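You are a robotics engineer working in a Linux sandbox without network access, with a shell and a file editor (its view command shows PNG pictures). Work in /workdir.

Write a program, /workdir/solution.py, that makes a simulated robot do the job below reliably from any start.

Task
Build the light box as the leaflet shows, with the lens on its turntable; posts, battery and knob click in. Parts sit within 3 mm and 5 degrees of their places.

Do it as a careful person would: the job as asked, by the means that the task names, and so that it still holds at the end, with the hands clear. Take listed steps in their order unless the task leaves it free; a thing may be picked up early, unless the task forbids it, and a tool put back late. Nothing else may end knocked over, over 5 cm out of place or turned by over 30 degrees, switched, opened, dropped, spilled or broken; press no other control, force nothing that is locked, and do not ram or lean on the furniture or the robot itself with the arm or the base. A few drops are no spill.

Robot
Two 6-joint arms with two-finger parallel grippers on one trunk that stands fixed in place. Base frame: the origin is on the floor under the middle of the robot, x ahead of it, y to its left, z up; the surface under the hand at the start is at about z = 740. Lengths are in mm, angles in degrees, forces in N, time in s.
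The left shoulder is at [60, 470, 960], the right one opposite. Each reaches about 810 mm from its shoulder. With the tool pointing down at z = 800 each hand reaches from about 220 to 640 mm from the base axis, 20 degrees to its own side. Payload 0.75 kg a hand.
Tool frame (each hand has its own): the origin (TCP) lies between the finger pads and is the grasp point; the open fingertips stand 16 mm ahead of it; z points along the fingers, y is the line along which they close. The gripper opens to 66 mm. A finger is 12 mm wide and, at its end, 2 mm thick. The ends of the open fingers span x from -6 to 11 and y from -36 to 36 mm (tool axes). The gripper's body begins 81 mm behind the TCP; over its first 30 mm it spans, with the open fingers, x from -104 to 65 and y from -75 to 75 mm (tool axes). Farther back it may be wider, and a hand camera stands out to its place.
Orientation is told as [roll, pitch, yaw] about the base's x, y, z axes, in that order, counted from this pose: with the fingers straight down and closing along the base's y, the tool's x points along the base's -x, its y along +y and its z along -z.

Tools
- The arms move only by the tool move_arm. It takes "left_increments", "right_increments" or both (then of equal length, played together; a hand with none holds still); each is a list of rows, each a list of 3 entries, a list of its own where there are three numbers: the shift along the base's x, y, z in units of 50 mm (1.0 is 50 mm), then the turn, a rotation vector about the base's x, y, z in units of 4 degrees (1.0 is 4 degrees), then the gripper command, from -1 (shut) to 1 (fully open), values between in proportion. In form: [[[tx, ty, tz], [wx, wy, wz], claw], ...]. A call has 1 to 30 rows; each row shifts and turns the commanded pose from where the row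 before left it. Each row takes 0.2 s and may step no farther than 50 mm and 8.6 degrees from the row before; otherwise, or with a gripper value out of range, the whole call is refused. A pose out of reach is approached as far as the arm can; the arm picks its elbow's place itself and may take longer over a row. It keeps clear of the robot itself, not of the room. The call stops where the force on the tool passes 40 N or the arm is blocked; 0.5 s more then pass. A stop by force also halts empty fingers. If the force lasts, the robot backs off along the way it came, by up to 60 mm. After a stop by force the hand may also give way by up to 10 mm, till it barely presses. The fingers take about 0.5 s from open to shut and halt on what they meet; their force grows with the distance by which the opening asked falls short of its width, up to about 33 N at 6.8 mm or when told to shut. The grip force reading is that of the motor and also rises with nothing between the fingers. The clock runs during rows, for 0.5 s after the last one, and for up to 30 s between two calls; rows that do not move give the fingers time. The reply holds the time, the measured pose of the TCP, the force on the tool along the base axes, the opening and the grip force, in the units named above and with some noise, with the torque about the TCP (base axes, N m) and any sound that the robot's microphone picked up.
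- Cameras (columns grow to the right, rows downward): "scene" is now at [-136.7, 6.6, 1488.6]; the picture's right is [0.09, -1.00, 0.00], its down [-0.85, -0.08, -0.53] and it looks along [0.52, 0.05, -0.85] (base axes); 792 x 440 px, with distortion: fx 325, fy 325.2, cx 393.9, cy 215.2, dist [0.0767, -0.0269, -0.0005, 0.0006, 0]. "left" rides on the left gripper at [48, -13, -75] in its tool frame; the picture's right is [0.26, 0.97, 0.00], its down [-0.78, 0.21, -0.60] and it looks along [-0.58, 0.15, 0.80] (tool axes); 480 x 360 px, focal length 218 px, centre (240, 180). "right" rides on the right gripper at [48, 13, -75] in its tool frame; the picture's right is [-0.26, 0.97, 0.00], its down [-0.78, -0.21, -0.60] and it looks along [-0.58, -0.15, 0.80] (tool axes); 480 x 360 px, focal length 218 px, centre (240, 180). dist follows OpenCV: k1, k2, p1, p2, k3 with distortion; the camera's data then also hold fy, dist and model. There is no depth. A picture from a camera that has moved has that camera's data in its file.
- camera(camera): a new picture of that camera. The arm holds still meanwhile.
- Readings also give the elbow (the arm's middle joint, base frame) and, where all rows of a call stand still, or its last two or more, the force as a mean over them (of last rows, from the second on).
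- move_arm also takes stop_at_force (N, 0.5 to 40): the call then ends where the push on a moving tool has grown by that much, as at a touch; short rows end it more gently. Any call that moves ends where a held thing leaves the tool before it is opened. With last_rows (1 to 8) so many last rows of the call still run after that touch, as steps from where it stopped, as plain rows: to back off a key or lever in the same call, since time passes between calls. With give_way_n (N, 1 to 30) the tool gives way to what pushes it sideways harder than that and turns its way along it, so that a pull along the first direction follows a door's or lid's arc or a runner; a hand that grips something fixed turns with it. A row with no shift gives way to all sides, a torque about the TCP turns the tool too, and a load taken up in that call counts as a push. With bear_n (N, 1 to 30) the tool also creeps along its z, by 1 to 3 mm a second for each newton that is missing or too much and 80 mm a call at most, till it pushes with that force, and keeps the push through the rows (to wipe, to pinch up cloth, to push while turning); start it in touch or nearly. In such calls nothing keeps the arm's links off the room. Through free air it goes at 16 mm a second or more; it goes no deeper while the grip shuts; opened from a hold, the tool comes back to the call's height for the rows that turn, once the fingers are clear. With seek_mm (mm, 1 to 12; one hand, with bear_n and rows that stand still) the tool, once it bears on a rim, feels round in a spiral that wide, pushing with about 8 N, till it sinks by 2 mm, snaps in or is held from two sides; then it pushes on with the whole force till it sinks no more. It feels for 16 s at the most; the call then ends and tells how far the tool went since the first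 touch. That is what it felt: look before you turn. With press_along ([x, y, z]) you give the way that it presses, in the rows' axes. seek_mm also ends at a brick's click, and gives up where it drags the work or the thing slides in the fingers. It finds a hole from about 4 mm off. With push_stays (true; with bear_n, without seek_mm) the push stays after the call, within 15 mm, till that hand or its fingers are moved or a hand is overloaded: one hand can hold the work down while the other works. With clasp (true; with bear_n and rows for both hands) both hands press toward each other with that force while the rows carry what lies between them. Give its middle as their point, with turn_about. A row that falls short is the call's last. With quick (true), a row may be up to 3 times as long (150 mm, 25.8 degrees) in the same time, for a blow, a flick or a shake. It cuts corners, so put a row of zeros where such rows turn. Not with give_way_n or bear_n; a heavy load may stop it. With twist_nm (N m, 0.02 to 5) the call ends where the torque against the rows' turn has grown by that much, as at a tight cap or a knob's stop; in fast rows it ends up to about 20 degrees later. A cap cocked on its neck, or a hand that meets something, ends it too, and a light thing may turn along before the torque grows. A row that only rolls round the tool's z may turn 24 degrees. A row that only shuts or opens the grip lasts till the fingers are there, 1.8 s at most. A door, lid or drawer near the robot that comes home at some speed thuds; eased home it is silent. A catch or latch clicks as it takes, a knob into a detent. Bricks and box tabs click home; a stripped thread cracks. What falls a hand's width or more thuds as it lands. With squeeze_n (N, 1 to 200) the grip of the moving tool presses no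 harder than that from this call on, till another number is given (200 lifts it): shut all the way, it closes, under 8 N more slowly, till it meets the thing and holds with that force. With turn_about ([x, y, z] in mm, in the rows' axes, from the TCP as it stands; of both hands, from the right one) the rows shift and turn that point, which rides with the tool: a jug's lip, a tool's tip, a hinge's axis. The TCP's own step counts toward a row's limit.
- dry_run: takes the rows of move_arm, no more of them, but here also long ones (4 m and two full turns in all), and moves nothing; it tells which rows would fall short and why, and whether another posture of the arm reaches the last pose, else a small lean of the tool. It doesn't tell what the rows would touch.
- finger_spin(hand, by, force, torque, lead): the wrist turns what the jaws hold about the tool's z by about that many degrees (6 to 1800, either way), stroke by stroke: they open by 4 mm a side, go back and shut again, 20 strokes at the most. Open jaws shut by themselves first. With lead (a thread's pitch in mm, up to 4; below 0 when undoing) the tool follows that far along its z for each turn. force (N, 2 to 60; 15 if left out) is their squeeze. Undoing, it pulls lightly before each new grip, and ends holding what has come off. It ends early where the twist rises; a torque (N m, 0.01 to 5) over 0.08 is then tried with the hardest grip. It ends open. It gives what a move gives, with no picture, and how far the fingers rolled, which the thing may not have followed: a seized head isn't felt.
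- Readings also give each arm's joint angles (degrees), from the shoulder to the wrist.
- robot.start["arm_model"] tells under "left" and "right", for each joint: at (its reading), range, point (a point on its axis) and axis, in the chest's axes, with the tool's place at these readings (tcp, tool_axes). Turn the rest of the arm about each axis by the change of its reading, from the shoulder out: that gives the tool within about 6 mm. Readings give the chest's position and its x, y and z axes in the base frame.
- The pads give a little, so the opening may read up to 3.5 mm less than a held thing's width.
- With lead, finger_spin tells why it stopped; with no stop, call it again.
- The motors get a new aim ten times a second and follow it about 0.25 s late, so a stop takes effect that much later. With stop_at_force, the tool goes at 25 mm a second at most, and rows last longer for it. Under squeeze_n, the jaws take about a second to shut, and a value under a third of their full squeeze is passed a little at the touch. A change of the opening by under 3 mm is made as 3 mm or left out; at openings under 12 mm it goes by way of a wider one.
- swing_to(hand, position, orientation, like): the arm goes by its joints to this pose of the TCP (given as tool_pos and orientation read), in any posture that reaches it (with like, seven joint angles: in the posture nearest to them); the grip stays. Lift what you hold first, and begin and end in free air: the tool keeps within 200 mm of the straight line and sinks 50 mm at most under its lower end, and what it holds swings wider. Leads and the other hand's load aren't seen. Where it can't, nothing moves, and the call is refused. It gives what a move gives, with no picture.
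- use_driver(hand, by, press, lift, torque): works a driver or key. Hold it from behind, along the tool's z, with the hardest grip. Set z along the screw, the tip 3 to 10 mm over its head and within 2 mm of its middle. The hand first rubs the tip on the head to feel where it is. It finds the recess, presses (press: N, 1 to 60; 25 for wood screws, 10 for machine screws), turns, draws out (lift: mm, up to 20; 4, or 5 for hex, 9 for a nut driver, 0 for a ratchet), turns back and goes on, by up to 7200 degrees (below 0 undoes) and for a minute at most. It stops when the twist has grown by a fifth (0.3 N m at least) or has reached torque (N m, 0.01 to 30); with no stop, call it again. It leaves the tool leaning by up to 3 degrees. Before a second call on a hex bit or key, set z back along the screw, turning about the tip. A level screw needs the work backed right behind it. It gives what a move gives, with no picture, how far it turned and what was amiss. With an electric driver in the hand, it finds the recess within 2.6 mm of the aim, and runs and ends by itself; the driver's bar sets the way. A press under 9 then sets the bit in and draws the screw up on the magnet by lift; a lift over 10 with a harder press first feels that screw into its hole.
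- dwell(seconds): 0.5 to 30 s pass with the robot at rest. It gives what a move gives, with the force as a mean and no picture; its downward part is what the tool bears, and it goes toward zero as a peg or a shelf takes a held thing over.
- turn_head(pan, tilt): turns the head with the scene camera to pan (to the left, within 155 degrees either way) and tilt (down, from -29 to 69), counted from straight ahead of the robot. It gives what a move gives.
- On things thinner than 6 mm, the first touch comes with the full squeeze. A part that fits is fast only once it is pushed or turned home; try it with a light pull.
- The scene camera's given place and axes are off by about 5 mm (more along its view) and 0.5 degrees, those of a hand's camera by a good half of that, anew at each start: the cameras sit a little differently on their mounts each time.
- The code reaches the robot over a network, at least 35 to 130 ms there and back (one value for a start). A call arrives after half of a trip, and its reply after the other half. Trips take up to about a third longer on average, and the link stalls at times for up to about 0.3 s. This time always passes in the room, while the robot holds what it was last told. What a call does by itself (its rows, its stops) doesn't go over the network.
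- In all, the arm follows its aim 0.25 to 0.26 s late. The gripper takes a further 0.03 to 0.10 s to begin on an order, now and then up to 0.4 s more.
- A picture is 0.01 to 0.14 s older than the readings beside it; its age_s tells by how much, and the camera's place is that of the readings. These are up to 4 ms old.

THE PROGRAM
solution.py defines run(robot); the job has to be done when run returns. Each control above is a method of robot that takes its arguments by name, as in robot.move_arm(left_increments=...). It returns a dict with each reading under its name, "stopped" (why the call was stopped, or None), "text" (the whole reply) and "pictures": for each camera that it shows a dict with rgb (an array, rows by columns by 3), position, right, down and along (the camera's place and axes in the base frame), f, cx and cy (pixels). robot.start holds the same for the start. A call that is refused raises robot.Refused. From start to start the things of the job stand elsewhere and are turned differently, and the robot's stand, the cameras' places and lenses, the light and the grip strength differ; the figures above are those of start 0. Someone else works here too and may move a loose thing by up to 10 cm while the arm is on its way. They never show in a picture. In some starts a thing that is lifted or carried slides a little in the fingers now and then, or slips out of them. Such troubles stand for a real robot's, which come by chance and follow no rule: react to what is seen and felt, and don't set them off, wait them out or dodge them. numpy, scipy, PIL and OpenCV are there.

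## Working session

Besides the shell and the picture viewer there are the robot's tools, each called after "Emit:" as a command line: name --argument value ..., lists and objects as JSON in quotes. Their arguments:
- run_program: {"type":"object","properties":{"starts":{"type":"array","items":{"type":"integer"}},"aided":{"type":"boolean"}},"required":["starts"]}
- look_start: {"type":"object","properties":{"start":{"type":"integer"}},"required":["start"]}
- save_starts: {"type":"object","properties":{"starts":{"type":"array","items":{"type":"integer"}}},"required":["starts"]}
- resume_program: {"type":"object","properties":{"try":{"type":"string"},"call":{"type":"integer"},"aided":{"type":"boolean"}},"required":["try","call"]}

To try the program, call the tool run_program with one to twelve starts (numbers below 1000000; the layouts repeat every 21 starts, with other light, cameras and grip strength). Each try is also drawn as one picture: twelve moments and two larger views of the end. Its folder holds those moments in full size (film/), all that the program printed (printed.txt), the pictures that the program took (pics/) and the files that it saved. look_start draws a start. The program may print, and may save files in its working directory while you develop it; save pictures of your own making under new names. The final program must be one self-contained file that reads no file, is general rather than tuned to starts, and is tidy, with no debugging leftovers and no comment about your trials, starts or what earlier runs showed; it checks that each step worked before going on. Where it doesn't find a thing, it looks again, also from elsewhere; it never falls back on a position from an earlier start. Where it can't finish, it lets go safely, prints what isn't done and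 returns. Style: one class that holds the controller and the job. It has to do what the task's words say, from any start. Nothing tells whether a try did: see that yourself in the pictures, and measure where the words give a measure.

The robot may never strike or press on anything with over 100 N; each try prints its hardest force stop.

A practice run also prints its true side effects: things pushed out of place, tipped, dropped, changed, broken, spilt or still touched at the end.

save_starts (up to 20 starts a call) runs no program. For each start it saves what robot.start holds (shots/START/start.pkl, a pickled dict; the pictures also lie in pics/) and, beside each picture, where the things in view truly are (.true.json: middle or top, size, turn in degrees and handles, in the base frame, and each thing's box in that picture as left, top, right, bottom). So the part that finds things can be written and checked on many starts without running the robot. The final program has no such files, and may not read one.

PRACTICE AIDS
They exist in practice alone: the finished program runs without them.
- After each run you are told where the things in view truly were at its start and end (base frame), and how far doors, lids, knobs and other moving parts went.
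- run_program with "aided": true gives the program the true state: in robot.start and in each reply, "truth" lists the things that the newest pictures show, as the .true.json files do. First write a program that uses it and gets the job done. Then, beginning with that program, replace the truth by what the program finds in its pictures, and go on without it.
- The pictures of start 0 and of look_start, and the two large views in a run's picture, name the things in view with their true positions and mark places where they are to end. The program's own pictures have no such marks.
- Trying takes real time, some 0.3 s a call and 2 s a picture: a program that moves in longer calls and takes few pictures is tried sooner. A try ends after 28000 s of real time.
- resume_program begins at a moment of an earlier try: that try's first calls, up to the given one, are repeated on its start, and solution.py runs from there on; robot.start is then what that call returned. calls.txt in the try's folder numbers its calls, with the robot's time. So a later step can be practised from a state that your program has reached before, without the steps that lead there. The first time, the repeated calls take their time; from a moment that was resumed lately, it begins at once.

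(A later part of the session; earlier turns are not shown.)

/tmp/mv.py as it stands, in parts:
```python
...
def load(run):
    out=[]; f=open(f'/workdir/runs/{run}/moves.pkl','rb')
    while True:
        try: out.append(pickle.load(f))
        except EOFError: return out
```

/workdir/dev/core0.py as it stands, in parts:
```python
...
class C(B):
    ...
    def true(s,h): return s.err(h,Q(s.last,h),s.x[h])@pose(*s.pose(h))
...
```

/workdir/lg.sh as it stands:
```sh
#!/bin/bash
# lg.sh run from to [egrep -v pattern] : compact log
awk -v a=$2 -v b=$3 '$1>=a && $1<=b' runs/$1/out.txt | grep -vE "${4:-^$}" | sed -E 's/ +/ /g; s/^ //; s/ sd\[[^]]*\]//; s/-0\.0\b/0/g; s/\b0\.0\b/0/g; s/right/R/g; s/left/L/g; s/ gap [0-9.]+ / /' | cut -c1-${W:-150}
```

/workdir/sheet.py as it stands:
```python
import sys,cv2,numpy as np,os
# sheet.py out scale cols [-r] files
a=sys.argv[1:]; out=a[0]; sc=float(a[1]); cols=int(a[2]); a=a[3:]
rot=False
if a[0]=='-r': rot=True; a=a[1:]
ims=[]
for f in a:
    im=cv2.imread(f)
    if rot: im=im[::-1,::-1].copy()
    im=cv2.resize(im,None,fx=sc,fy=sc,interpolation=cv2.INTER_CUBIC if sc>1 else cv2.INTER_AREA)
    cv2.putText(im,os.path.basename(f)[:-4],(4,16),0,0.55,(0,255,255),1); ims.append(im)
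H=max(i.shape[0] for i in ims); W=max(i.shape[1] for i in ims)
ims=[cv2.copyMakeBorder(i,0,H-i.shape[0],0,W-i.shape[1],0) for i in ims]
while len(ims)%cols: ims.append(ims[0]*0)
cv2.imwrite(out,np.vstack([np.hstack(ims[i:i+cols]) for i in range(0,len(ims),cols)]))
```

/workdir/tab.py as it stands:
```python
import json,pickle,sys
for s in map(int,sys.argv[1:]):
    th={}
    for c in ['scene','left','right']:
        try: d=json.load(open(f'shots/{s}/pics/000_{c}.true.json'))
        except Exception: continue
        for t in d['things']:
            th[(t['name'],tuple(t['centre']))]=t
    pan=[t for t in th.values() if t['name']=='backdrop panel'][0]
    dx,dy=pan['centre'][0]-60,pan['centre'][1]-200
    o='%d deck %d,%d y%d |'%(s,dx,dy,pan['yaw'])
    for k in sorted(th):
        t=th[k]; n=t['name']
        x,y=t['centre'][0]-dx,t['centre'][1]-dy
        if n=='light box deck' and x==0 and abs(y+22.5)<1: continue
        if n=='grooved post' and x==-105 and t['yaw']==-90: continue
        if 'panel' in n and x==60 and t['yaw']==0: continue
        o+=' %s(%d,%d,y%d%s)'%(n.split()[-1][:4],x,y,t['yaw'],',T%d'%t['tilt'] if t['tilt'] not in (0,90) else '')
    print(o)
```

```bash
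cd /workdir; W=150 ./lg.sh 017_start77 0 150 "fit (left|right|scene) deck|way |gap " | head -90; python3 tab.py 3 14 | cut -c1-400
```

```text
4 7 > take_stock
5 7 detect lens 0.56 [-120.0 -293.0 2.6] yaw0
5 7 detect light bar 0.92 [60.0 -365.0 -13.5] yaw0
5 7 detect light bar 0.92 [57.0 -311.0 -13.5] yaw0
5 7 detect battery 0.83 [156.0 106.0 -7.0] yaw84
5 7 detect knob 0.82 [84.0 136.0 -11.0] yaw0
5 7 detect rail 0.91 [54.0 -206.0 -14.0] yaw0
5 7 detect rail 0.89 [84.0 -263.0 -14.0] yaw5
5 7 detect turntable 0.28 [-75.0 -320.0 -1.2] yaw0
5 7 > calibrate L
7 16 fit L fingers n46 met0.96 chi2 [-1.4 -0.8 2.1 0.1 -0.2 0] 
10 29 fit L fingers n46 met0.96 chi0 [0 0 0.1 0 -0.1 0] 
12 35 fit L fingers n46 met0.93 chi0 [0 0 0 0 0 0] 
14 43 > calibrate R
16 47 fit R fingers n45 met0.84 chi1 [-1.8 0.9 1.2 0 -0.2 0] 
18 54 fit R fingers n45 met0.69 chi0 [0 0 0.1 0 0 0] 
21 63 fit R fingers n45 met1.00 chi0 [0 0 0 0 0 0] 
21 63 calib L [1.1 0.4 -0.1 -3.9 0.5 0.2] [0.1 0.4 1.2 0.2 -0.1 0] [0.96 0.77 -2.41 0.27 0.12 0.13]
21 63 calib R [0.8 0.4 -0.5 -1.4 0 0.3] [-0.4 0.1 0.3 -0.1 0 0] [-1.29 -0.06 -1.99 0.24 -0.03 -0.11]
21 63 deck [538.3 -13.0 768.0 0 0 0.2]
21 63 ===== 0 turntable deck [538.3 -13.0 768.0 0 0 0.2]
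21 63 > search turntable
21 63 > take_stock
23 67 detect turntable 0.24 [-48.0 226.0 -1.2] yaw0
25 73 detect turntable 0.84 [75.0 232.0 -1.2] yaw0
25 73 > examine turntable
27 78 detect turntable 0.16 [69.0 232.0 -1.2] yaw0
27 78 detect turntable 0.27 [39.0 232.0 -1.2] yaw0
27 78 > search turntable
27 78 > take_stock
29 81 detect turntable 0.25 [-24.0 220.0 -1.2] yaw0
31 86 detect turntable 0.80 [78.0 235.0 -1.2] yaw0
31 86 > examine turntable
33 91 detect turntable 0.24 [70.5 230.5 -1.2] yaw0
33 91 detect turntable 0.33 [27.0 232.0 -1.2] yaw0
33 91 fit L turntable n67 met0.20 REJECT chi3 [-3.7 1.7 -3.2 0.2 -5.2 0.1] 
35 97 detect turntable 0.28 [44.8 221.5 -1.2] yaw0
35 97 detect turntable 0.38 [103.3 118.0 -1.2] yaw0
35 97 fit L turntable n45 met0.34 REJECT chi11 [-9.7 5.3 1.1 0.9 -5.5 -2.2] 
37 103 detect turntable 0.09 [110.8 149.3 -1.2] yaw0
37 103 detect turntable 0.40 [10.3 107.3 18.8] yaw0
37 103 fit L turntable n49 met0.31 REJECT chi17 [2.3 -10.8 -7.6 -22.8 -0.1 0] 
37 103 > search turntable
37 103 > take_stock
39 109 detect turntable 0.25 [-51.0 226.0 -1.2] yaw0
41 114 detect turntable 0.78 [75.0 232.0 -1.2] yaw0
41 114 > examine turntable
43 120 detect turntable 0.20 [91.5 227.5 -1.2] yaw0
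43 120 detect turntable 0.32 [-24.0 226.0 -1.2] yaw0
43 120 fit L turntable n67 met0.21 REJECT chi3 [5.8 2.7 -0.4 0.1 0.9 0] 
45 125 detect turntable 0.19 [-25.5 218.5 -1.2] yaw0
45 125 detect turntable 0.22 [-42.0 214.0 -1.2] yaw0
45 125 > recover
45 125 ===== 0 turntable deck [538.0 -12.3 768.1 0 0 0.2]
45 125 > search turntable
45 125 > take_stock
47 131 detect turntable 0.28 [-39.0 208.0 -1.2] yaw0
49 136 detect turntable 0.76 [78.0 232.0 -1.2] yaw0
49 136 > examine turntable
51 141 detect turntable 0.17 [70.5 232.0 -1.2] yaw0
51 141 detect turntable 0.29 [-30.0 226.0 -1.2] yaw0
51 141 > search turntable
51 141 > take_stock
53 145 detect turntable 0.23 [-69.0 -314.0 -1.2] yaw0
55 150 detect turntable 0.83 [78.0 232.0 -1.2] yaw0
55 150 > examine turntable
57 156 detect turntable 0.16 [75.0 224.5 -1.2] yaw0
57 156 detect turntable 0.34 [-21.0 220.0 -1.2] yaw0
57 156 fit L turntable n53 met0.11 REJECT chi12 [13.2 -1.0 1.3 -0.2 2.8 0] 
59 161 detect turntable 0.13 [-36.0 197.5 -1.2] yaw0
59 161 detect turntable 0.21 [-117.0 103.0 -1.2] yaw0
59 161 > search turntable
59 161 > take_stock
61 166 detect turntable 0.24 [-51.0 226.0 -1.2] yaw0
63 171 detect turntable 0.90 [75.0 232.0 -1.2] yaw0
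63 171 > examine turntable
65 177 detect turntable 0.46 [51.0 229.0 -1.2] yaw0
65 177 fit L turntable n68 met0.16 REJECT chi7 [-10.7 -0.5 -0.5 0 0 0] 
67 184 detect turntable 0.34 [37.5 220.0 -1.2] yaw0
67 184 fit L turntable n64 met0.21 REJECT chi2 [-2.2 5.0 0 0 0 0] 
69 189 detect turntable 0.27 [42.0 217.0 -1.2] yaw0
69 189 detect turntable 0.35 [-28.5 232.0 -1.2] yaw0
69 189 fit L turntable n56 met0.43 REJECT chi5 [8.6 -0.7 0 0 0 0] 
69 189 > recover
69 189 ===== 0 turntable deck [537.9 -12.3 768.2 0 0 0.1]
69 189 > search turntable
69 189 > take_stock
71 192 detect turntable 0.21 [51.0 232.0 -1.2] yaw0
73 198 detect turntable 0.87 [75.0 229.0 -1.2] yaw0
73 198 > examine turntable
3 deck 490,-115 y0 | knob(180,-112,y-121) batt(173,-39,y-6) bar(60,-365,y0) bar(100,-293,y-179) lens(-122,-330,y69) rail(60,-255,y-90) rail(60,-205,y-90) turn(-176,9,y-110,T15)
14 deck 540,-15 y0 | knob(83,137,y-112) batt(150,105,y173) bar(60,-365,y0) bar(60,-310,y0) lens(-105,-300,y-90) rail(60,-205,y-90) rail(87,-263,y-84) turn(-176,-8,y64,T15)
```

```bash
cd /workdir; W=150 ./lg.sh 017_start66 0 20 "fit (left|right|scene) deck|way |gap |fingers" | head -20; ls runs/017_start77/pics | head -5; ls runs/017_start66/pics | head -30 | tr '\n' ' '; python3 sheet.py /tmp/s.png 1.4 2 runs/017_start77/pics/*$(ls runs/017_start77/pics | grep scene.png | sed -n 3p) runs/017_start66/pics/*$(ls runs/017_start66/pics | grep scene.png | sed -n 3p)
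```

```text
4 7 > take_stock
5 7 detect lens 0.44 [-144.0 -311.0 2.6] yaw0
5 7 detect light bar 0.92 [60.0 -368.0 -13.5] yaw0
5 7 detect light bar 0.94 [99.0 -293.0 -13.5] yaw0
5 7 detect battery 0.75 [180.0 -41.0 -7.0] yaw76
5 7 detect knob 0.78 [180.0 -113.0 -11.0] yaw0
5 7 detect rail 0.91 [57.0 -206.0 -14.0] yaw0
5 7 detect rail 0.79 [57.0 -254.0 -14.0] yaw180
5 7 detect turntable 0.63 [-102.0 -344.0 -1.2] yaw0
5 7 > calibrate L
13 36 > calibrate R
19 50 calib L [-0.2 -0.2 0.3 0 1.6 -1.1] [0 -0.3 -0.1 0.1 -0.1 0] [0.70 1.00 1.16 0.09 0.02 -0.25]
19 50 calib R [-0.2 0 0 1.5 1.0 1.2] [-0.5 -0.8 -0.4 -0.2 0 0] [1.76 -0.17 3.94 0.02 0.01 0.17]
19 50 deck [485.9 -113.5 769.5 0 0 0.3]
19 50 ===== 0 turntable deck [485.9 -113.5 769.5 0 0 0.3]
19 50 > examine turntable
000_left.json
000_left.png
000_right.json
000_right.png
000_scene.json
000_left.json 000_left.png 000_right.json 000_right.png 000_scene.json 000_scene.png 005_scene.json 005_scene.png 006_scene.json 006_scene.png 009_left.json 009_left.png 013_left.json 013_left.png 016_left.json 016_left.png 020_right.json 020_right.png 023_right.json 023_right.png 026_right.json 026_right.png 029_right.json 029_right.png 032_right.json 032_right.png 036_right.json 036_right.png 040_right.json 040_right.png 
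```

```bash
cd /workdir; python3 sheet.py /tmp/s.png 1.2 2 runs/017_start77/pics/006_scene.png runs/017_start66/pics/006_scene.png runs/017_start66/pics/040_right.png runs/017_start77/pics/026_left.png; ls runs/017_start77/pics | grep -v json | sed -n 8,20p | tr '\n' ' '
```

```text
017_left.png 023_right.png 026_right.png 030_right.png 033_scene.png 036_left.png 039_left.png 041_scene.png 044_left.png 046_left.png 049_left.png 052_left.png 055_scene.png [ WARN:0@0.055] global loadsave.cpp:275 findDecoder imread_('runs/017_start77/pics/026_left.png'): can't open/read file: check file path/integrity
Traceback (most recent call last):
  File "/workdir/sheet.py", line 10, in <module>
    im=cv2.resize(im,None,fx=sc,fy=sc,interpolation=cv2.INTER_CUBIC if sc>1 else cv2.INTER_AREA)
cv2.error: OpenCV(4.12.0) /io/opencv/modules/imgproc/src/resize.cpp:4208: error: (-215:Assertion failed) !ssize.empty() in function 'resize'
```

```bash
cd /workdir; python3 sheet.py /tmp/s.png 1.2 2 runs/017_start77/pics/006_scene.png runs/017_start66/pics/006_scene.png runs/017_start66/pics/040_right.png runs/017_start77/pics/036_left.png
```

```text
(no output)
```

View /tmp/s.png

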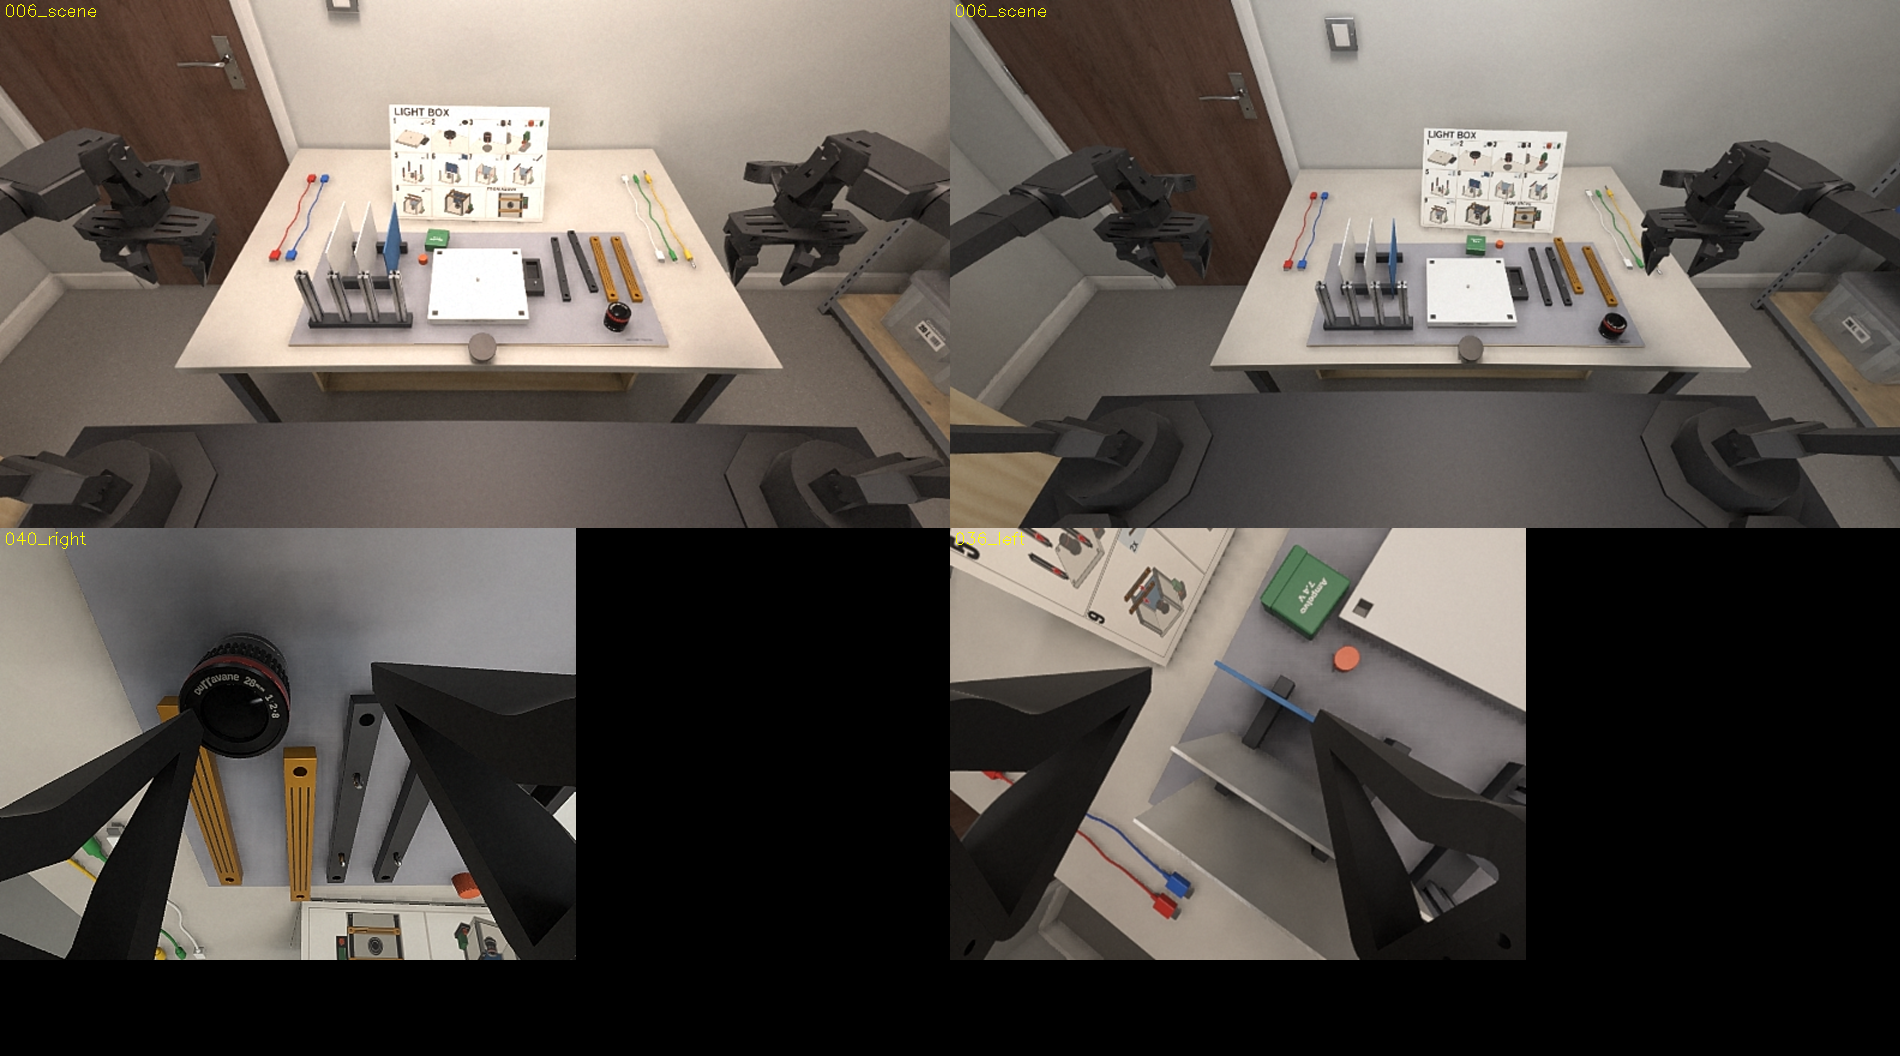

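```bash
cd /workdir; W=140 ./lg.sh 017_start65 74 178 "fit (left|right|scene) deck|way |gap |slide|creep|uncert" | head -70; python3 tab.py 2 6 9 10 7 16 19 0| cut -c1-110
```

```text
74 147 fit R turntable n48 met1.00 chi3 [-0.3 -0.7 0.2 -0.3 0.1 0.1] err[-0.3 -0.4 -2.2] t0
74 147 MEASURED turntable [0.3 -2.2 1.0] sure True clicked False
74 147 ===== 1 lens deck [497.6 -67.4 769.2 0.1 0 -0.2]
74 147 > draw_deck
78 160 fit R turntable n71 met0.94 chi1 [-0.2 0.2 -0.1 0.3 0.5 -0.1] err[-0.3 -0.5 -2.3] t0
84 167 shove [-25.0 0.2 0] gone [-17.8 -9.1 -0.1] F [14 8 0] deck [-17.7 -10.1 0 0 0 1.9]
86 169 shove [-14.2 7.0 0] gone [-2.7 -1.2 0.1] F [17 9 -3] deck [-20.5 -11.2 0 0 0 2.2]
88 170 shove [-12.2 7.8 0] gone [-1.6 -0.9 0.3] F [16 8 -3] deck [-22.0 -11.6 0 0 0 2.3]
90 172 shove [-11.1 8.1 0] gone [-0.5 -0.6 0.3] F [17 8 -3] deck [-22.4 -11.7 0 0 0 2.3]
92 173 shove [-10.9 8.1 0] gone [-0.1 -0.2 0.3] F [17 6 -3] deck [-22.3 -11.6 0 0 0 2.3]
94 174 shove [-11.0 8.1 0] gone [-0.5 -0.5 0.3] F [18 7 -3] deck [-22.7 -11.7 0 0 0 2.4]
96 176 shove [-10.7 8.1 0] gone [-0.2 -0.3 0.3] F [17 7 -2] deck [-22.8 -11.4 0 0 0 2.4]
98 177 shove [-10.6 7.9 0] gone [-0.2 -0.4 0.1] F [18 6 -2] deck [-23.4 -11.1 0 0 0 2.2]
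102 181 fit R turntable n71 met0.97 chi2 [0.2 0.2 0.1 0.1 0.2 -0.2] err[-0.2 -0.5 -2.3] t0
102 181 > examine lens
104 186 detect lens 0.48 [-126.0 -326.0 2.6] yaw0
104 186 fit R lens n96 met0.89 chi3 [0.3 6.7 0.5 0 0 0] err[-1.2 -0.8 -0.2] t0
104 186 fit R lens n96 met0.88 chi0 [-0.1 0 0 0 0 0] err[-1.3 -0.8 -0.2] t0
104 186 > pick cost0.4 pad[0 0 36] way[-0.00 0.00 -1.00]
107 192 fit R lens n99 met0.85 chi9 [-2.6 1.5 0.8 0.1 0.1 0] err[-1.4 -0.4 -0.3] t0
113 199 fit R lens n71 met0.92 chi0 [-0.9 -0.1 -0.7 -0.1 0.4 0] err[-1.4 -0.4 -1.2] t0
113 199 > insert R
115 204 fit R lens n71 met0.82 chi0 [0 0 -0.1 0 0 0] err[-0.4 -1.1 0.2] t1
117 210 fit L turntable n82 met0.78 BOLD(0.60) chi0 [-0.1 -1.4 0 0 -0.1 0.4] err[1.1 0.1 -2.3] t0
117 210 fit L lens n68 met0.87 BOLD(0.57) chi0 [2.9 -0.3 -1.8 -0.8 -1.8 -0.1] err[0.2 0 -2.4] t1
119 216 fit L turntable n78 met0.80 chi2 [0.1 0.5 0.1 0.1 0 -0.2] err[0.7 -0.1 -2.2] t0
119 216 fit L lens n73 met0.74 chi0 [-0.8 -0.6 -0.7 -0.5 1.1 -0.5] err[0.2 -0.7 -2.6] t1
121 222 fit L turntable n79 met0.84 BOLD(0.73) chi0 [-0.5 1.1 0 0 0 0] err[0 -1.0 -2.2] t0
121 222 fit L lens n67 met0.81 chi1 [-0.3 0.7 0.5 0 0.1 -0.8] err[-0.4 -0.4 -2.6] t1
123 223 fit L lens n67 met0.76 chi1 [-0.1 0 0.2 0.1 0 -0.1] err[0.1 0.4 -2.1] t1
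128 228 fit L lens n69 met0.84 chi0 [-0.7 -0.3 -0.1 -0.1 0.2 -0.4] err[-0.6 0 -2.3] t1
132 231 fit L lens n98 met0.86 chi1 [0.2 -0.2 -1.3 -0.7 -0.1 -0.2] err[-0.5 -0.8 -2.6] t0
133 231 fit R lens n100 met0.50 chi0 [-0.1 -0.3 -0.1 -0.1 0 -0.2] err[-0.5 -1.1 -2.7] t0
133 231 MEASURED lens [1.7 -2.3 1.1] sure True clicked False
133 231 ===== 2 knob deck [474.4 -76.8 769.6 0.1 -0.1 2.0]
133 231 > examine knob
136 238 detect knob 0.83 [156.0 113.5 -11.0] yaw0
136 238 fit R knob n52 met0.71 chi1 [-1.6 -1.6 -0.5 0 0.1 0] err[-0.5 -1.4 -0.3] t0
136 238 fit R knob n52 met0.73 chi0 [0.2 0.2 -0.3 0 0 0] err[-0.4 -1.3 -0.4] t0
136 238 > rake knob
136 238 > pick cost1.1 pad[-0 -0 132] way[-0.00 -0.79 -0.61]
139 248 fit L post n74 met0.84 chi3 [-0.6 -1.0 -1.0 0.8 -0.1 0] err[0.4 -0.7 2.4] t0
145 254 fit L post n53 met0.86 chi1 [0 -5.1 0 -1.9 0.1 -0.2] err[1.5 -3.5 1.4] t0
145 254 > push L knob at [155 112 -90] stick [144 87] [176 165]
149 268 fit L post n52 met0.85 chi2 [-0.6 1.2 -1.4 0 0.1 0.2] err[2.4 -1.2 0.8] t0
151 275 fit R knob n47 met0.87 chi3 [0.6 -0.1 -0.6 0 0.1 -0.1] err[0.2 -1.3 -0.8] t0
151 275 fit R post n98 met0.94 chi5 [1.0 2.9 0.5 0.5 0 0.1] err[0.2 -0.1 1.1] t0
155 282 expected [184 181 -90]
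155 282 > examine knob
157 288 detect knob 0.74 [189.7 186.5 -11.0] yaw0
157 288 fit R knob n52 met0.96 chi3 [-1.7 0 -4.8 1.1 0.4 0] err[5.2 3.8 -4.9] t0
157 288 fit R knob n52 met0.96 chi0 [0.7 0.7 -0.6 0.2 -0.1 0] err[5.8 4.5 -5.4] t0
157 288 > put_back
157 288 > insert L
159 296 fit L post n51 met0.86 chi2 [1.0 -3.1 0.1 -0.8 -0.3 -0.2] err[1.5 -2.5 0.8] t0
161 300 fit R post n134 met0.93 chi12 [1.1 4.9 1.5 1.4 0.2 -0.4] err[0.6 -0.5 1.9] t0
163 305 fit R post n165 met0.95 chi11 [2.7 1.7 0.8 -0.2 0 0.1] err[1.7 0.6 2.7] t0
165 308 fit R post n129 met0.87 chi3 [0.2 0.9 0.4 0 0 0.1] err[1.7 1.2 2.1] t0
167 309 fit R post n138 met0.88 chi1 [0.3 0.1 -0.1 0 0 0.1] err[1.8 1.4 2.1] t0
175 317 fit R post n165 met0.85 chi2 [1.2 1.1 -0.5 0.2 -0.3 0.4] err[2.9 2.1 1.2] t0
178 321 > rake knob
178 321 ## TROUBLE the knob is out of reach
178 321 > recover
178 321 ===== 2 knob deck [474.2 -77.1 769.9 0.1 -0.1 1.9]
178 321 > rake knob
178 321 ## TROUBLE the knob is out of reach
178 321 > recover
178 321 ===== 2 knob deck [474.2 -77.1 769.9 0.1 -0.1 1.9]
178 321 > rake knob
178 321 ## TROUBLE the knob is out of reach
2 deck 490,-65 y0 | knob(155,113,y-162) batt(154,17,y-18) bar(60,-365,y0) bar(74,-324,y179) lens(-125,-318,y-2
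6 deck 490,-115 y0 | knob(184,35,y26) batt(64,150,y82) bar(60,-365,y0) bar(109,-319,y-3) lens(-132,-311,y2) ra
9 deck 490,-65 y0 | knob(179,256,y117) batt(77,155,y178) bar(-4,-415,y-33) bar(60,-310,y0) lens(-105,-285,y0) 
10 deck 540,-65 y0 | batt(169,-103,y-156) bar(60,-365,y0) bar(60,-310,y0) boar(20,0,y-90) lens(-93,-276,y150) 
7 deck 540,-15 y0 | knob(164,166,y-156) batt(154,-144,y137) bar(60,-365,y0) bar(60,-310,y0) lens(-130,-346,y75
16 deck 540,-15 y0 | knob(147,107,y-148) batt(157,-117,y90) bar(60,-310,y0) bar(102,-387,y-23) lens(-123,-310,
19 deck 540,-65 y0 | batt(163,-147,y156) bar(60,-365,y0) bar(60,-310,y0) boar(20,0,y-90) lens(-91,-395,y-1) ra
0 deck 440,-15 y0 | knob(152,-112,y3) batt(162,139,y178) bar(60,-365,y0) bar(60,-310,y0) lens(-124,-358,y-4) r
```

```bash
cd /workdir; W=140 ./lg.sh 017_start69 60 196 "fit (left|right|scene) deck|way |gap |slide|creep|uncert|fit (left|right) (post|lens)" | head -90
```

```text
61 114 shove [-16.3 4.3 0] gone [-9.8 -3.2 -0.2] F [16 6 -2] deck [-24.9 -9.4 0 0 0 1.3]
63 116 shove [-9.2 6.7 0] gone [-0.2 -0.2 0.2] F [14 6 -4] deck [-24.7 -9.3 0 0 0 1.3]
65 117 shove [-9.3 6.6 0] gone [-0.2 -0.3 0.2] F [17 6 -3] deck [-24.9 -9.2 0 0 0 1.3]
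67 119 shove [-9.2 6.5 0] gone [-0.2 -0.4 0.3] F [16 5 -3] deck [-24.9 -9.4 0 0 0 1.4]
69 120 shove [-9.2 6.6 0] gone [-0.1 -0.2 0.2] F [18 6 -3] deck [-25.0 -9.3 0.1 0 0 1.4]
71 122 shove [-9.2 6.6 0] gone [-1.8 -0.3 0.2] F [18 4 -2] deck [-26.9 -9.4 0.1 0 0 1.5]
73 123 shove [-7.8 6.6 0] gone [0 -0.3 0.3] F [17 3 -2] deck [-27.1 -9.3 0 0 0 1.5]
77 128 fit R turntable n68 met0.97 chi12 [-0.2 -0.7 -0.1 0.1 -0.1 -0.2] err[0.3 -0.2 -2.4] t0
77 128 > examine lens
79 133 detect lens 0.62 [-142.5 -335.0 2.6] yaw0
79 133 > pick cost0.4 pad[-0 -0 36] way[-0.00 0.00 -1.00]
88 145 > insert R
92 156 fit L turntable n83 met0.88 chi0 [0 -0.1 0.1 -0.1 0.1 0] err[0.3 -0.3 -2.3] t0
94 163 fit L turntable n78 met0.81 chi1 [-0.1 -0.1 0.1 0.1 0 0] err[0.2 -0.3 -2.2] t0
97 172 fit L turntable n85 met0.79 chi2 [-0.1 0.2 0 -0.1 0 0.1] err[0.2 -0.3 -2.2] t0
111 185 MEASURED lens [1.2 -1.1 1.6] sure True clicked False
111 185 ===== 2 knob deck [466.6 -122.4 768.0 0 0 1.9]
111 185 > examine knob
114 190 detect knob 0.68 [177.0 28.0 -11.0] yaw0
114 190 fit R knob n52 met0.62 chi4 [5.2 4.9 -0.5 -0.1 0.1 0] err[-2.2 0 -0.2] t0
114 190 fit R knob n52 met0.69 chi1 [0.6 0.7 -0.5 0 0.1 0] err[-1.6 0.7 -0.3] t0
114 190 > rake knob
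114 190 ## TROUBLE the knob is out of reach
114 190 > recover
114 190 ===== 2 knob deck [466.6 -122.3 768.1 0 0 1.9]
114 190 > rake knob
114 190 ## TROUBLE the knob is out of reach
114 190 > recover
114 190 ===== 2 knob deck [466.6 -122.3 768.1 0 0 1.9]
114 190 > rake knob
114 190 ## TROUBLE the knob is out of reach
114 190 > recover
114 190 ===== 2 knob deck [466.6 -122.3 768.1 0 0 1.9]
114 190 > rake knob
114 190 ## TROUBLE the knob is out of reach
114 190 > recover
114 190 ===== 2 knob deck [466.6 -122.3 768.1 0 0 1.9]
114 190 > rake knob
114 190 ## TROUBLE the knob is out of reach
114 190 ## GAVE UP step
114 190 > empty_hands
114 190 > recover
114 190 > put_back
114 190 ===== 3 battery deck [466.6 -122.3 768.1 0 0 1.9]
114 190 > examine battery
116 214 detect battery 0.82 [66.0 149.5 -7.0] yaw167
116 214 fit R battery n108 met0.49 chi2 [2.7 0.3 3.0 0 1.6 0] err[-2.4 -1.4 -0.1] t90
116 214 battery turn [0 -90 0] top yaw -15 [83.0]
116 214 fit R battery n108 met0.06 REJECT chi0 [0 0.1 0 0 -0.1 0] err[-2.4 -1.4 -0.1] t90
119 223 detect battery 0.86 [61.8 148.9 -7.0] yaw175
119 223 fit R battery n108 met0.44 REJECT chi2 [-7.1 -0.7 1.6 -0.1 8.9 -0.1] err[-2.3 0.1 0] t90
121 227 detect battery 0.96 [57.3 147.4 -7.0] yaw76
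121 227 fit R battery n92 met0.42 REJECT chi2 [-5.7 0.1 -3.2 0 1.2 0] err[-6.8 -1.4 0] t90
121 227 > search battery
121 227 > take_stock
125 241 detect battery 0.80 [63.0 151.0 -7.0] yaw76
125 241 > examine battery
127 246 detect battery 0.83 [67.5 151.0 -7.0] yaw76
127 246 fit R battery n108 met0.38 REJECT chi4 [-7.1 0 1.7 0 -0.3 -0.1] err[3.5 2.1 0] t90
130 256 detect battery 0.99 [63.0 151.0 -7.0] yaw167
130 256 fit R battery n108 met0.44 REJECT chi2 [-3.0 -0.8 2.8 -0.1 1.8 -0.1] err[-1.0 2.1 0] t90
132 262 detect battery 0.96 [66.0 149.5 -7.0] yaw167
132 262 fit R battery n85 met0.44 REJECT chi1 [2.3 -0.2 3.1 0 2.1 0.1] err[2.0 0.6 0] t90
132 262 > search battery
132 262 > take_stock
134 267 detect battery 0.80 [63.0 151.0 -7.0] yaw76
134 267 > examine battery
136 272 detect battery 0.92 [69.0 148.0 -7.0] yaw167
136 272 fit R battery n83 met0.44 REJECT chi3 [5.7 -0.1 2.5 0 1.7 0.1] err[5.1 -0.9 0] t90
139 280 detect battery 0.94 [66.0 149.5 -7.0] yaw167
139 280 fit R battery n82 met0.85 chi1 [2.6 0.4 0.5 0 1.6 0.1] err[-1.6 0.9 -0.2] t90
139 280 battery turn [0 180 -0] top yaw 75 [83.0]
139 280 fit R battery n82 met0.84 chi0 [0 0.1 0 0 0 -0.1] err[-1.6 1.0 -0.2] t90
139 280 > pick cost8.4 pad[-0 0 18] way[0.00 0.71 0.71]
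141 288 fit R battery n69 met0.30 REJECT chi4 [0.5 -0.1 0.6 0 0.1 0] err[-1.6 0.9 -0.2] t90
141 288 ## TROUBLE the battery is not where it was
141 288 > recover
141 288 ===== 3 battery deck [466.2 -122.2 768.1 0 0 1.8]
141 288 > examine battery
143 293 detect battery 0.86 [66.8 149.9 -7.0] yaw167
143 293 fit R battery n108 met0.50 chi3 [3.6 0.6 3.5 0.1 1.7 0] err[-2.3 -1.5 -0.3] t90
143 293 battery turn [-0 90 0] top yaw 165 [83.0]
143 293 fit R battery n108 met0.06 REJECT chi0 [0 0 0 0 0 0] err[-2.3 -1.5 -0.3] t90
146 302 detect battery 0.97 [61.6 150.5 -7.0] yaw175
146 302 fit R battery n86 met0.55 chi3 [-7.7 -0.6 2.9 -0.1 9.1 0] err[0.2 -1.1 0.1] t90
146 302 battery turn [0 180 0] top yaw 76 [83.0]
146 302 fit R battery n86 met0.55 chi0 [0 -0.2 -0.1 0 0 0] err[0.2 -1.1 0.2] t90
146 302 > pick cost8.3 pad[-0 -0 18] way[0.00 0.71 0.71]
148 309 fit R battery n69 met0.28 REJECT chi7 [-0.6 -1.0 -0.7 -0.2 0 0] err[0.2 -1.2 0.2] t90
148 309 ## TROUBLE the battery is not where it was
```

```bash
cd /workdir; W=130 ./lg.sh 017_start72 100 670 "fit (left|right|scene) deck|way |gap |slide|creep|uncert|fit (left|right) (post|lens|knob|turnt)|take_stock|bear|recover|=====|battery turn" | awk '{$2=""; print}' | cut -c1-110 | head -150
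```

```text
114  MEASURED lens [3.5 -2.4 0.9] sure True clicked False
114  > draw_deck
114  > pick cost0.4 pad[-0 0 36] way[0.13 0.03 -0.99]
122  > insert R
143  MEASURED lens [1.6 -0.6 0.6] sure True clicked False
143  > examine knob
146  detect knob 0.73 [180.0 263.5 -11.0] yaw0
146  > rake knob
146  > pick cost1.1 pad[-0 0 132] way[-0.00 -0.79 -0.61]
155  > push L knob at [179 261 90] stick [182 234] [170 329]
166  expected [168 343 -90]
166  > examine knob
166  > put_back
166  > insert L
210  > examine knob
213  detect knob 0.74 [164.9 349.6 -11.0] yaw0
213  > pick cost8.2 pad[0 0 12] way[0.10 -0.37 -0.92]
223  > set_down L
234  > pick cost1.9 pad[-0 -0 12] way[0.00 -0.00 -1.00]
245  > insert R
267  !! snap
272  MEASURED knob [0.8 -0.4 0.5] sure True clicked True
272  > examine battery
275  detect battery 0.84 [81.0 152.5 -7.0] yaw84
275  fit L battery n108 met0.72 chi3 [5.9 2.1 5.0 0.2 -5.3 -0.7] err[-1.7 1.0 -1.8] t90
275  fit L battery n108 met0.73 chi0 [0 0 0 0 0 0] err[-1.7 1.0 -1.8] t90
275  > rake battery
275  > pick cost1.1 pad[0 0 132] way[-0.00 -0.79 -0.61]
285  > push L battery at [77 156 -1] stick [24 173] [114 133]
290  fit R battery n103 met0.73 chi1 [0.1 -0.1 0.2 -0.2 0 -0.1] err[-1.9 0.9 -1.7] t90
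294  expected [160 126 9]
294  > examine battery
296  detect battery 0.24 [135.8 144.3 -7.0] yaw76
296  detect battery 0.77 [96.8 147.3 -7.0] yaw114
296  fit R battery n93 met0.40 REJECT chi9 [-2.6 8.9 4.8 10.5 -7.4 -1.6] err[-1.2 0.7 12.6] t90
298  detect battery 0.80 [92.4 137.6 -7.0] yaw114
298  fit R battery n105 met0.76 chi14 [6.1 0.1 -2.1 -13.0 -3.5 -10.6] err[-3.3 1.7 1.8] t90
298  fit R battery n105 met0.75 chi0 [-0.2 0.5 -0.2 0.1 0 0.1] err[-3.0 1.7 1.4] t90
298  > push L battery at [94 144 28] stick [65 184] [132 112]
303  fit R battery n93 met0.57 chi15 [-1.9 3.4 -1.2 0.5 0.4 0.7] err[-1.1 0.9 -1.5] t90
307  expected [148 73 10]
307  > examine battery
309  detect battery 0.00
309  detect battery 0.59 [79.1 133.0 -7.0] yaw159
309  fit R battery n19 met0.36 REJECT chi3 [2.1 -0.2 0.2 -1.5 -4.4 11.1] err[-15.7 -6.0 9.7] t90
311  detect battery 0.74 [101.6 129.4 -7.0] yaw144
311  fit R battery n101 met0.62 chi22 [-2.5 -2.0 -2.0 -1.4 27.1 -3.5] err[-1.2 -1.8 1.7] t90
311  fit R battery n100 met0.63 chi0 [0.2 0.2 -0.1 0 0 0] err[-1.2 -1.5 1.5] t90
311  > push L battery at [95 141 27] stick [67 182] [123 101]
315  fit R battery n95 met0.48 chi8 [1.8 1.9 -0.2 -0.1 -0.1 1.2] err[-1.8 0.1 -0.3] t90
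319  expected [148 70 32]
319  > examine battery
321  detect battery 0.00
321  detect battery 0.66 [78.8 126.9 -7.0] yaw167
321  fit R battery n18 met0.24 REJECT chi1 [1.3 0 0 -0.2 -2.3 7.6] err[-16.8 -10.8 10.6] t90
323  detect battery 0.75 [99.3 134.4 -7.0] yaw23
323  fit R battery n88 met0.61 chi3 [-3.0 -4.2 3.2 -3.6 -3.7 -1.6] err[-3.2 -6.7 2.0] t90
323  fit R battery n88 met0.37 REJECT chi1 [-1.6 -1.9 0.4 -0.1 0 -1.1] err[-3.2 -6.7 2.0] t90
326  detect battery 0.96 [98.1 142.7 -7.0] yaw114
326  fit R battery n108 met0.84 chi31 [2.7 14.3 2.9 0.8 -3.4 23.4] err[-2.0 0.8 -0.3] t90
326  fit R battery n108 met0.83 chi0 [-0.2 0.4 -0.2 -0.1 0 0.3] err[-1.8 0.7 -0.8] t90
326  > push L battery at [95 143 27] stick [67 183] [133 110]
331  fit R battery n96 met0.68 chi2 [0.2 0.8 0 -0.1 0 -0.2] err[-1.7 0.6 -1.3] t90
333  !! stopped in row 8 (L hand): the arm was blocked (hand on something outside); the commanded pose is now 
333  ## TROUBLE the L arm was stopped: stopped in row 8 (L hand): the arm was blocked (hand on something outsi
333  > put_back
333  > insert L
359  > rake battery
359  > pick cost1.1 pad[-0 -0 132] way[-0.00 -0.79 -0.61]
367  > push L battery at [95 143 27] stick [67 184] [123 103]
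374  fit R battery n85 met0.59 chi4 [0.6 0.6 0.2 -0.2 -0.1 0.1] err[-1.9 0.2 -1.5] t90
378  expected [148 71 32]
378  > examine battery
380  detect battery 0.00
380  detect battery 0.70 [100.1 131.3 -7.0] yaw30
380  fit R battery n86 met0.37 REJECT chi3 [-5.6 -4.3 -1.2 -10.0 7.6 -0.9] err[3.0 -11.3 -0.2] t90
383  detect battery 0.67 [100.1 143.3 -7.0] yaw122
383  fit R battery n108 met0.69 chi20 [2.1 15.1 8.7 12.3 4.2 12.3] err[-6.7 -0.2 3.4] t90
383  fit R battery n108 met0.69 chi0 [-0.2 0.4 -0.3 0 0.1 0.1] err[-6.3 -0.2 3.0] t90
383  > push L battery at [91 142 27] stick [63 183] [119 101]
389  fit R battery n93 met0.68 chi11 [-1.4 4.3 -4.0 -1.0 -0.1 -0.3] err[-2.2 0.1 -1.6] t90
393  expected [148 71 33]
393  > examine battery
395  detect battery 0.00
395  detect battery 0.89 [103.3 133.7 -7.0] yaw122
395  fit R battery n58 met0.44 REJECT chi2 [-1.1 0.5 3.2 0.1 6.1 0] err[6.3 -8.9 -0.3] t90
397  detect battery 0.94 [94.3 147.2 -7.0] yaw23
397  fit R battery n80 met0.44 REJECT chi4 [2.2 1.5 -5.3 -0.9 5.6 2.2] err[-7.8 2.2 11.7] t90
399  detect battery 0.59 [87.7 143.2 -7.0] yaw99
399  fit R battery n96 met0.59 chi7 [6.3 -0.1 -2.6 0 -18.2 0] err[-4.5 -2.3 -0.3] t90
399  fit R battery n96 met0.62 chi0 [0 0 0 0 0 0] err[-4.5 -2.2 -0.3] t90
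399  > push L battery at [92 140 27] stick [70 184] [115 96]
403  fit R battery n98 met0.60 chi2 [0 0 -0.7 0 0 -0.1] err[-4.0 -1.9 -0.3] t90
407  expected [133 61 27]
407  > examine battery
409  detect battery 0.00
409  detect battery 0.84 [70.4 96.8 13.0] yaw68
409  fit R battery n54 met0.16 REJECT chi2 [1.4 -3.6 -1.0 -0.8 -2.2 6.7] err[-26.0 -45.8 19.7] t90
411  detect battery 0.45 [94.4 120.8 -7.0] yaw84
411  fit R battery n41 met0.33 REJECT chi2 [2.5 0.9 -4.7 1.0 -2.7 -0.5] err[-1.3 -16.5 10.6] t90
413  detect battery 0.92 [95.2 148.4 -7.0] yaw114
413  fit R battery n86 met0.53 chi8 [0.2 10.6 4.0 7.3 -4.9 2.8] err[-4.0 0.5 5.3] t90
413  fit R battery n86 met0.65 chi0 [-0.1 0.8 -0.3 0.1 0 0.6] err[-3.8 0.7 4.7] t90
413  > push L battery at [93 143 30] stick [60 184] [131 114]
420  fit R battery n108 met0.45 chi2 [0 1.1 -0.2 -0.3 0.1 0.5] err[-3.4 1.0 3.4] t90
422  !! stopped in row 8 (L hand): the arm was blocked (hand on something outside); the commanded pose is now 
422  ## TROUBLE the L arm was stopped: stopped in row 8 (L hand): the arm was blocked (hand on something outsi
422  > put_back
422  > insert L
447  > rake battery
447  > pick cost1.1 pad[-0 0 132] way[-0.00 -0.79 -0.61]
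455  > push L battery at [93 143 30] stick [61 184] [131 114]
460  fit R battery n92 met0.17 REJECT chi0 [0.1 0.1 0.1 0 0 0.1] err[-3.4 1.1 3.5] t90
464  expected [149 75 14]
464  > examine battery
466  detect battery 0.00
466  detect battery 0.80 [83.0 135.2 -7.0] yaw167
466  fit R battery n41 met0.37 REJECT chi3 [5.6 -1.7 1.8 -5.7 -9.9 3.8] err[-13.8 -6.7 -0.3] t90
469  detect battery 0.94 [96.5 145.7 -7.0] yaw114
469  fit R battery n95 met0.70 BOLD(0.58) chi3 [-6.6 2.4 3.0 8.5 -2.7 3.9] err[0.3 -9.0 11.5] t90
469  fit R battery n95 met0.59 chi2 [1.6 2.2 -0.5 0 -0.7 -2.9] err[0 -7.3 9.7] t90
469  > push L battery at [97 135 28] stick [72 180] [119 93]
473  fit R battery n98 met0.11 REJECT chi0 [0.2 0.4 0 0 0 -0.2] err[0 -7.3 9.7] t90
477  expected [139 56 28]
477  > examine battery
479  detect battery 0.00
479  detect battery 0.80 [94.2 140.4 -7.0] yaw30
479  fit R battery n81 met0.62 chi1 [-4.6 -3.3 0.2 -6.1 4.0 0] err[-4.6 -3.0 -0.4] t90
479  fit R battery n75 met0.77 BOLD(0.23) chi1 [1.4 1.8 -4.1 0.3 0 -0.6] err[-1.4 -0.1 -2.1] t90
479  > push L battery at [95 142 26] stick [67 184] [132 109]
483  fit R battery n94 met0.46 chi2 [1.0 1.2 -0.1 0.2 0.2 -0.2] err[-1.8 0.7 -3.2] t90
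486  !! stopped in row 3 (L hand): the arm was blocked (hand on something outside); the commanded pose is now 
486  ## TROUBLE the L arm was stopped: stopped in row 3 (L hand): the arm was blocked (hand on something outsi
486  > put_back
486  > insert L
509  > examine battery
513  detect battery 0.71 [99.6 152.0 -7.0] yaw122
513  fit L battery n84 met0.35 REJECT chi13 [0.8 -15.4 7.1 -13.4 -4.8 -5.5] err[2.7 5.3 13.1] t90
515  detect battery 0.70 [74.6 125.4 -7.0] yaw122
515  fit L battery n96 met0.41 REJECT chi10 [4.6 -3.6 -3.7 -0.6 6.1 -15.0] err[-21.1 -13.4 11.9] t90
517  detect battery 0.84 [98.5 141.5 -7.0] yaw114
517  fit L battery n108 met0.74 chi22 [4.7 2.5 4.6 -17.3 -3.6 -1.7] err[-0.8 0.4 -1.3] t90
517  fit L battery n108 met0.73 chi0 [-0.1 0.1 -0.1 -0.1 0 0] err[-0.6 0.4 -1.5] t90
517  > rake battery
517  > pick cost1.1 pad[-0 0 132] way[-0.00 -0.79 -0.61]
526  > push L battery at [95 143 27] stick [66 184] [132 111]
532  fit R battery n78 met0.64 chi1 [0.6 0 -0.1 -0.1 -0.1 0.1] err[-1.0 0.9 -1.3] t90
536  expected [148 73 10]
536  > examine battery
538  detect battery 0.00
```

```bash
cd /workdir; cat tab.py | head -30; cat > /tmp/far.py <<'E'
import json,glob,numpy as np
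hid={4:(77,350),10:(175,272),19:(177,286)}
for n in range(21):
    T={}
    for f in glob.glob(f'/workdir/shots/{n}/pics/*.true.json'):
        d=json.load(open(f)); d=d if isinstance(d,list) else d.get('things',d)
        for x in d: T[x['name']]=x
    dk=np.array(T['light box deck']['centre'][:2])+[0,22.5]
    s='L%-2d deck %d,%4d '%(n,dk[0],dk[1])
    for name in('dimmer knob','lamp battery'):
        c=np.array(T[name]['centre'][:2]) if name in T else dk+hid[n]
        s+='| %s rel(%4d,%4d) DL %d DR %d '%(name[-4:],*(c-dk),np.hypot(c[0]-60,c[1]-470),np.hypot(c[0]-60,c[1]+470))
    s+='top%4d'%T['lamp battery']['yaw']
    print(s)
E
python3 /tmp/far.py; python3 - <<'E'
import pickle
s=pickle.load(open('/workdir/shots/0/start.pkl','rb')); print([j['range'] for j in s['arm_model']['right']['joints']] if 'joints' in s['arm_model']['right'] else s['arm_model']['right'])
E
```

```text
import json,pickle,sys
for s in map(int,sys.argv[1:]):
    th={}
    for c in ['scene','left','right']:
        try: d=json.load(open(f'shots/{s}/pics/000_{c}.true.json'))
        except Exception: continue
        for t in d['things']:
            th[(t['name'],tuple(t['centre']))]=t
    pan=[t for t in th.values() if t['name']=='backdrop panel'][0]
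    dx,dy=pan['centre'][0]-60,pan['centre'][1]-200
    o='%d deck %d,%d y%d |'%(s,dx,dy,pan['yaw'])
    for k in sorted(th):
        t=th[k]; n=t['name']
        x,y=t['centre'][0]-dx,t['centre'][1]-dy
        if n=='light box deck' and x==0 and abs(y+22.5)<1: continue
        if n=='grooved post' and x==-105 and t['yaw']==-90: continue
        if 'panel' in n and x==60 and t['yaw']==0: continue
        o+=' %s(%d,%d,y%d%s)'%(n.split()[-1][:4],x,y,t['yaw'],',T%d'%t['tilt'] if t['tilt'] not in (0,90) else '')
    print(o)
L0  deck 440, -15 | knob rel( 152,-111) DL 799 DR 632 | tery rel( 162, 139) DL 643 DR 804 top 178
L1  deck 490, -15 | knob rel( 123, 164) DL 639 DR 830 | tery rel( 181,-149) DL 881 DR 682 top  55
L2  deck 490, -65 | knob rel( 155, 113) DL 721 DR 781 | tery rel( 154,  17) DL 780 DR 720 top -18
L3  deck 490,-115 | knob rel( 180,-111) DL 926 DR 656 | tery rel( 173, -38) DL 867 DR 680 top  -6
L4  deck 490,  35 | knob rel(  77, 350) DL 513 DR 994 | tery rel( 151,   0) DL 725 DR 770 top-170
L5  deck 440,  35 | knob rel( 149, -16) DL 695 DR 720 | tery rel( 168,-118) DL 778 DR 670 top-110
L6  deck 490,-115 | knob rel( 184,  35) DL 824 DR 727 | tery rel(  64, 150) DL 658 DR 706 top  82
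L7  deck 540, -14 | knob rel( 164, 165) DL 718 DR 894 | tery rel( 154,-144) DL 893 DR 706 top 137
{'at': [52.19, 17.08, 0.0, 75.29, 0.0, 88.49, 51.96], 'range': [[-175.0, 175.0], [-104.0, 70.0], [0.0, 0.0], [2.0, 178.0], [-175.0, 175.0], [-105.0, 126.0], [-175.0, 175.0]], 'point': [[60.0, -470.0, -48.1], [60.0, -470.0, 0.0], [60.0, -470.0, 0.0], [148.9, -355.4, 269.3], [271.4, -197.5, 261.0], [332.7, -118.6, 256.8], [331.7, -119.8, 152.1]], 'axis': [[0.0, 0.0, 1.0], [-0.79, 0.6131, 0.0], [0.0, 0.0, 0.0], [-0.79, 0.6131, 0.0], [0.6125, 0.7894, -0.0415], [-0.79, 0.6131, 0.0], [-0.0093, -0.012, -0.9999]], 'slides': [False, False, False, False, False, False, False], 'tcp': [330.9, -121.0, 57.1], 'tool_axes': [[-1.0, -0.0031, 0.0085], [-0.0032, 0.9999, -0.0119], [-0.0085, -0.012, -0.9999]]}Traceback (most recent call last):
  File "/tmp/far.py", line 8, in <module>
    dk=np.array(T['light box deck']['centre'][:2])+[0,22.5]
                ~^^^^^^^^^^^^^^^^^^
KeyError: 'light box deck'
```

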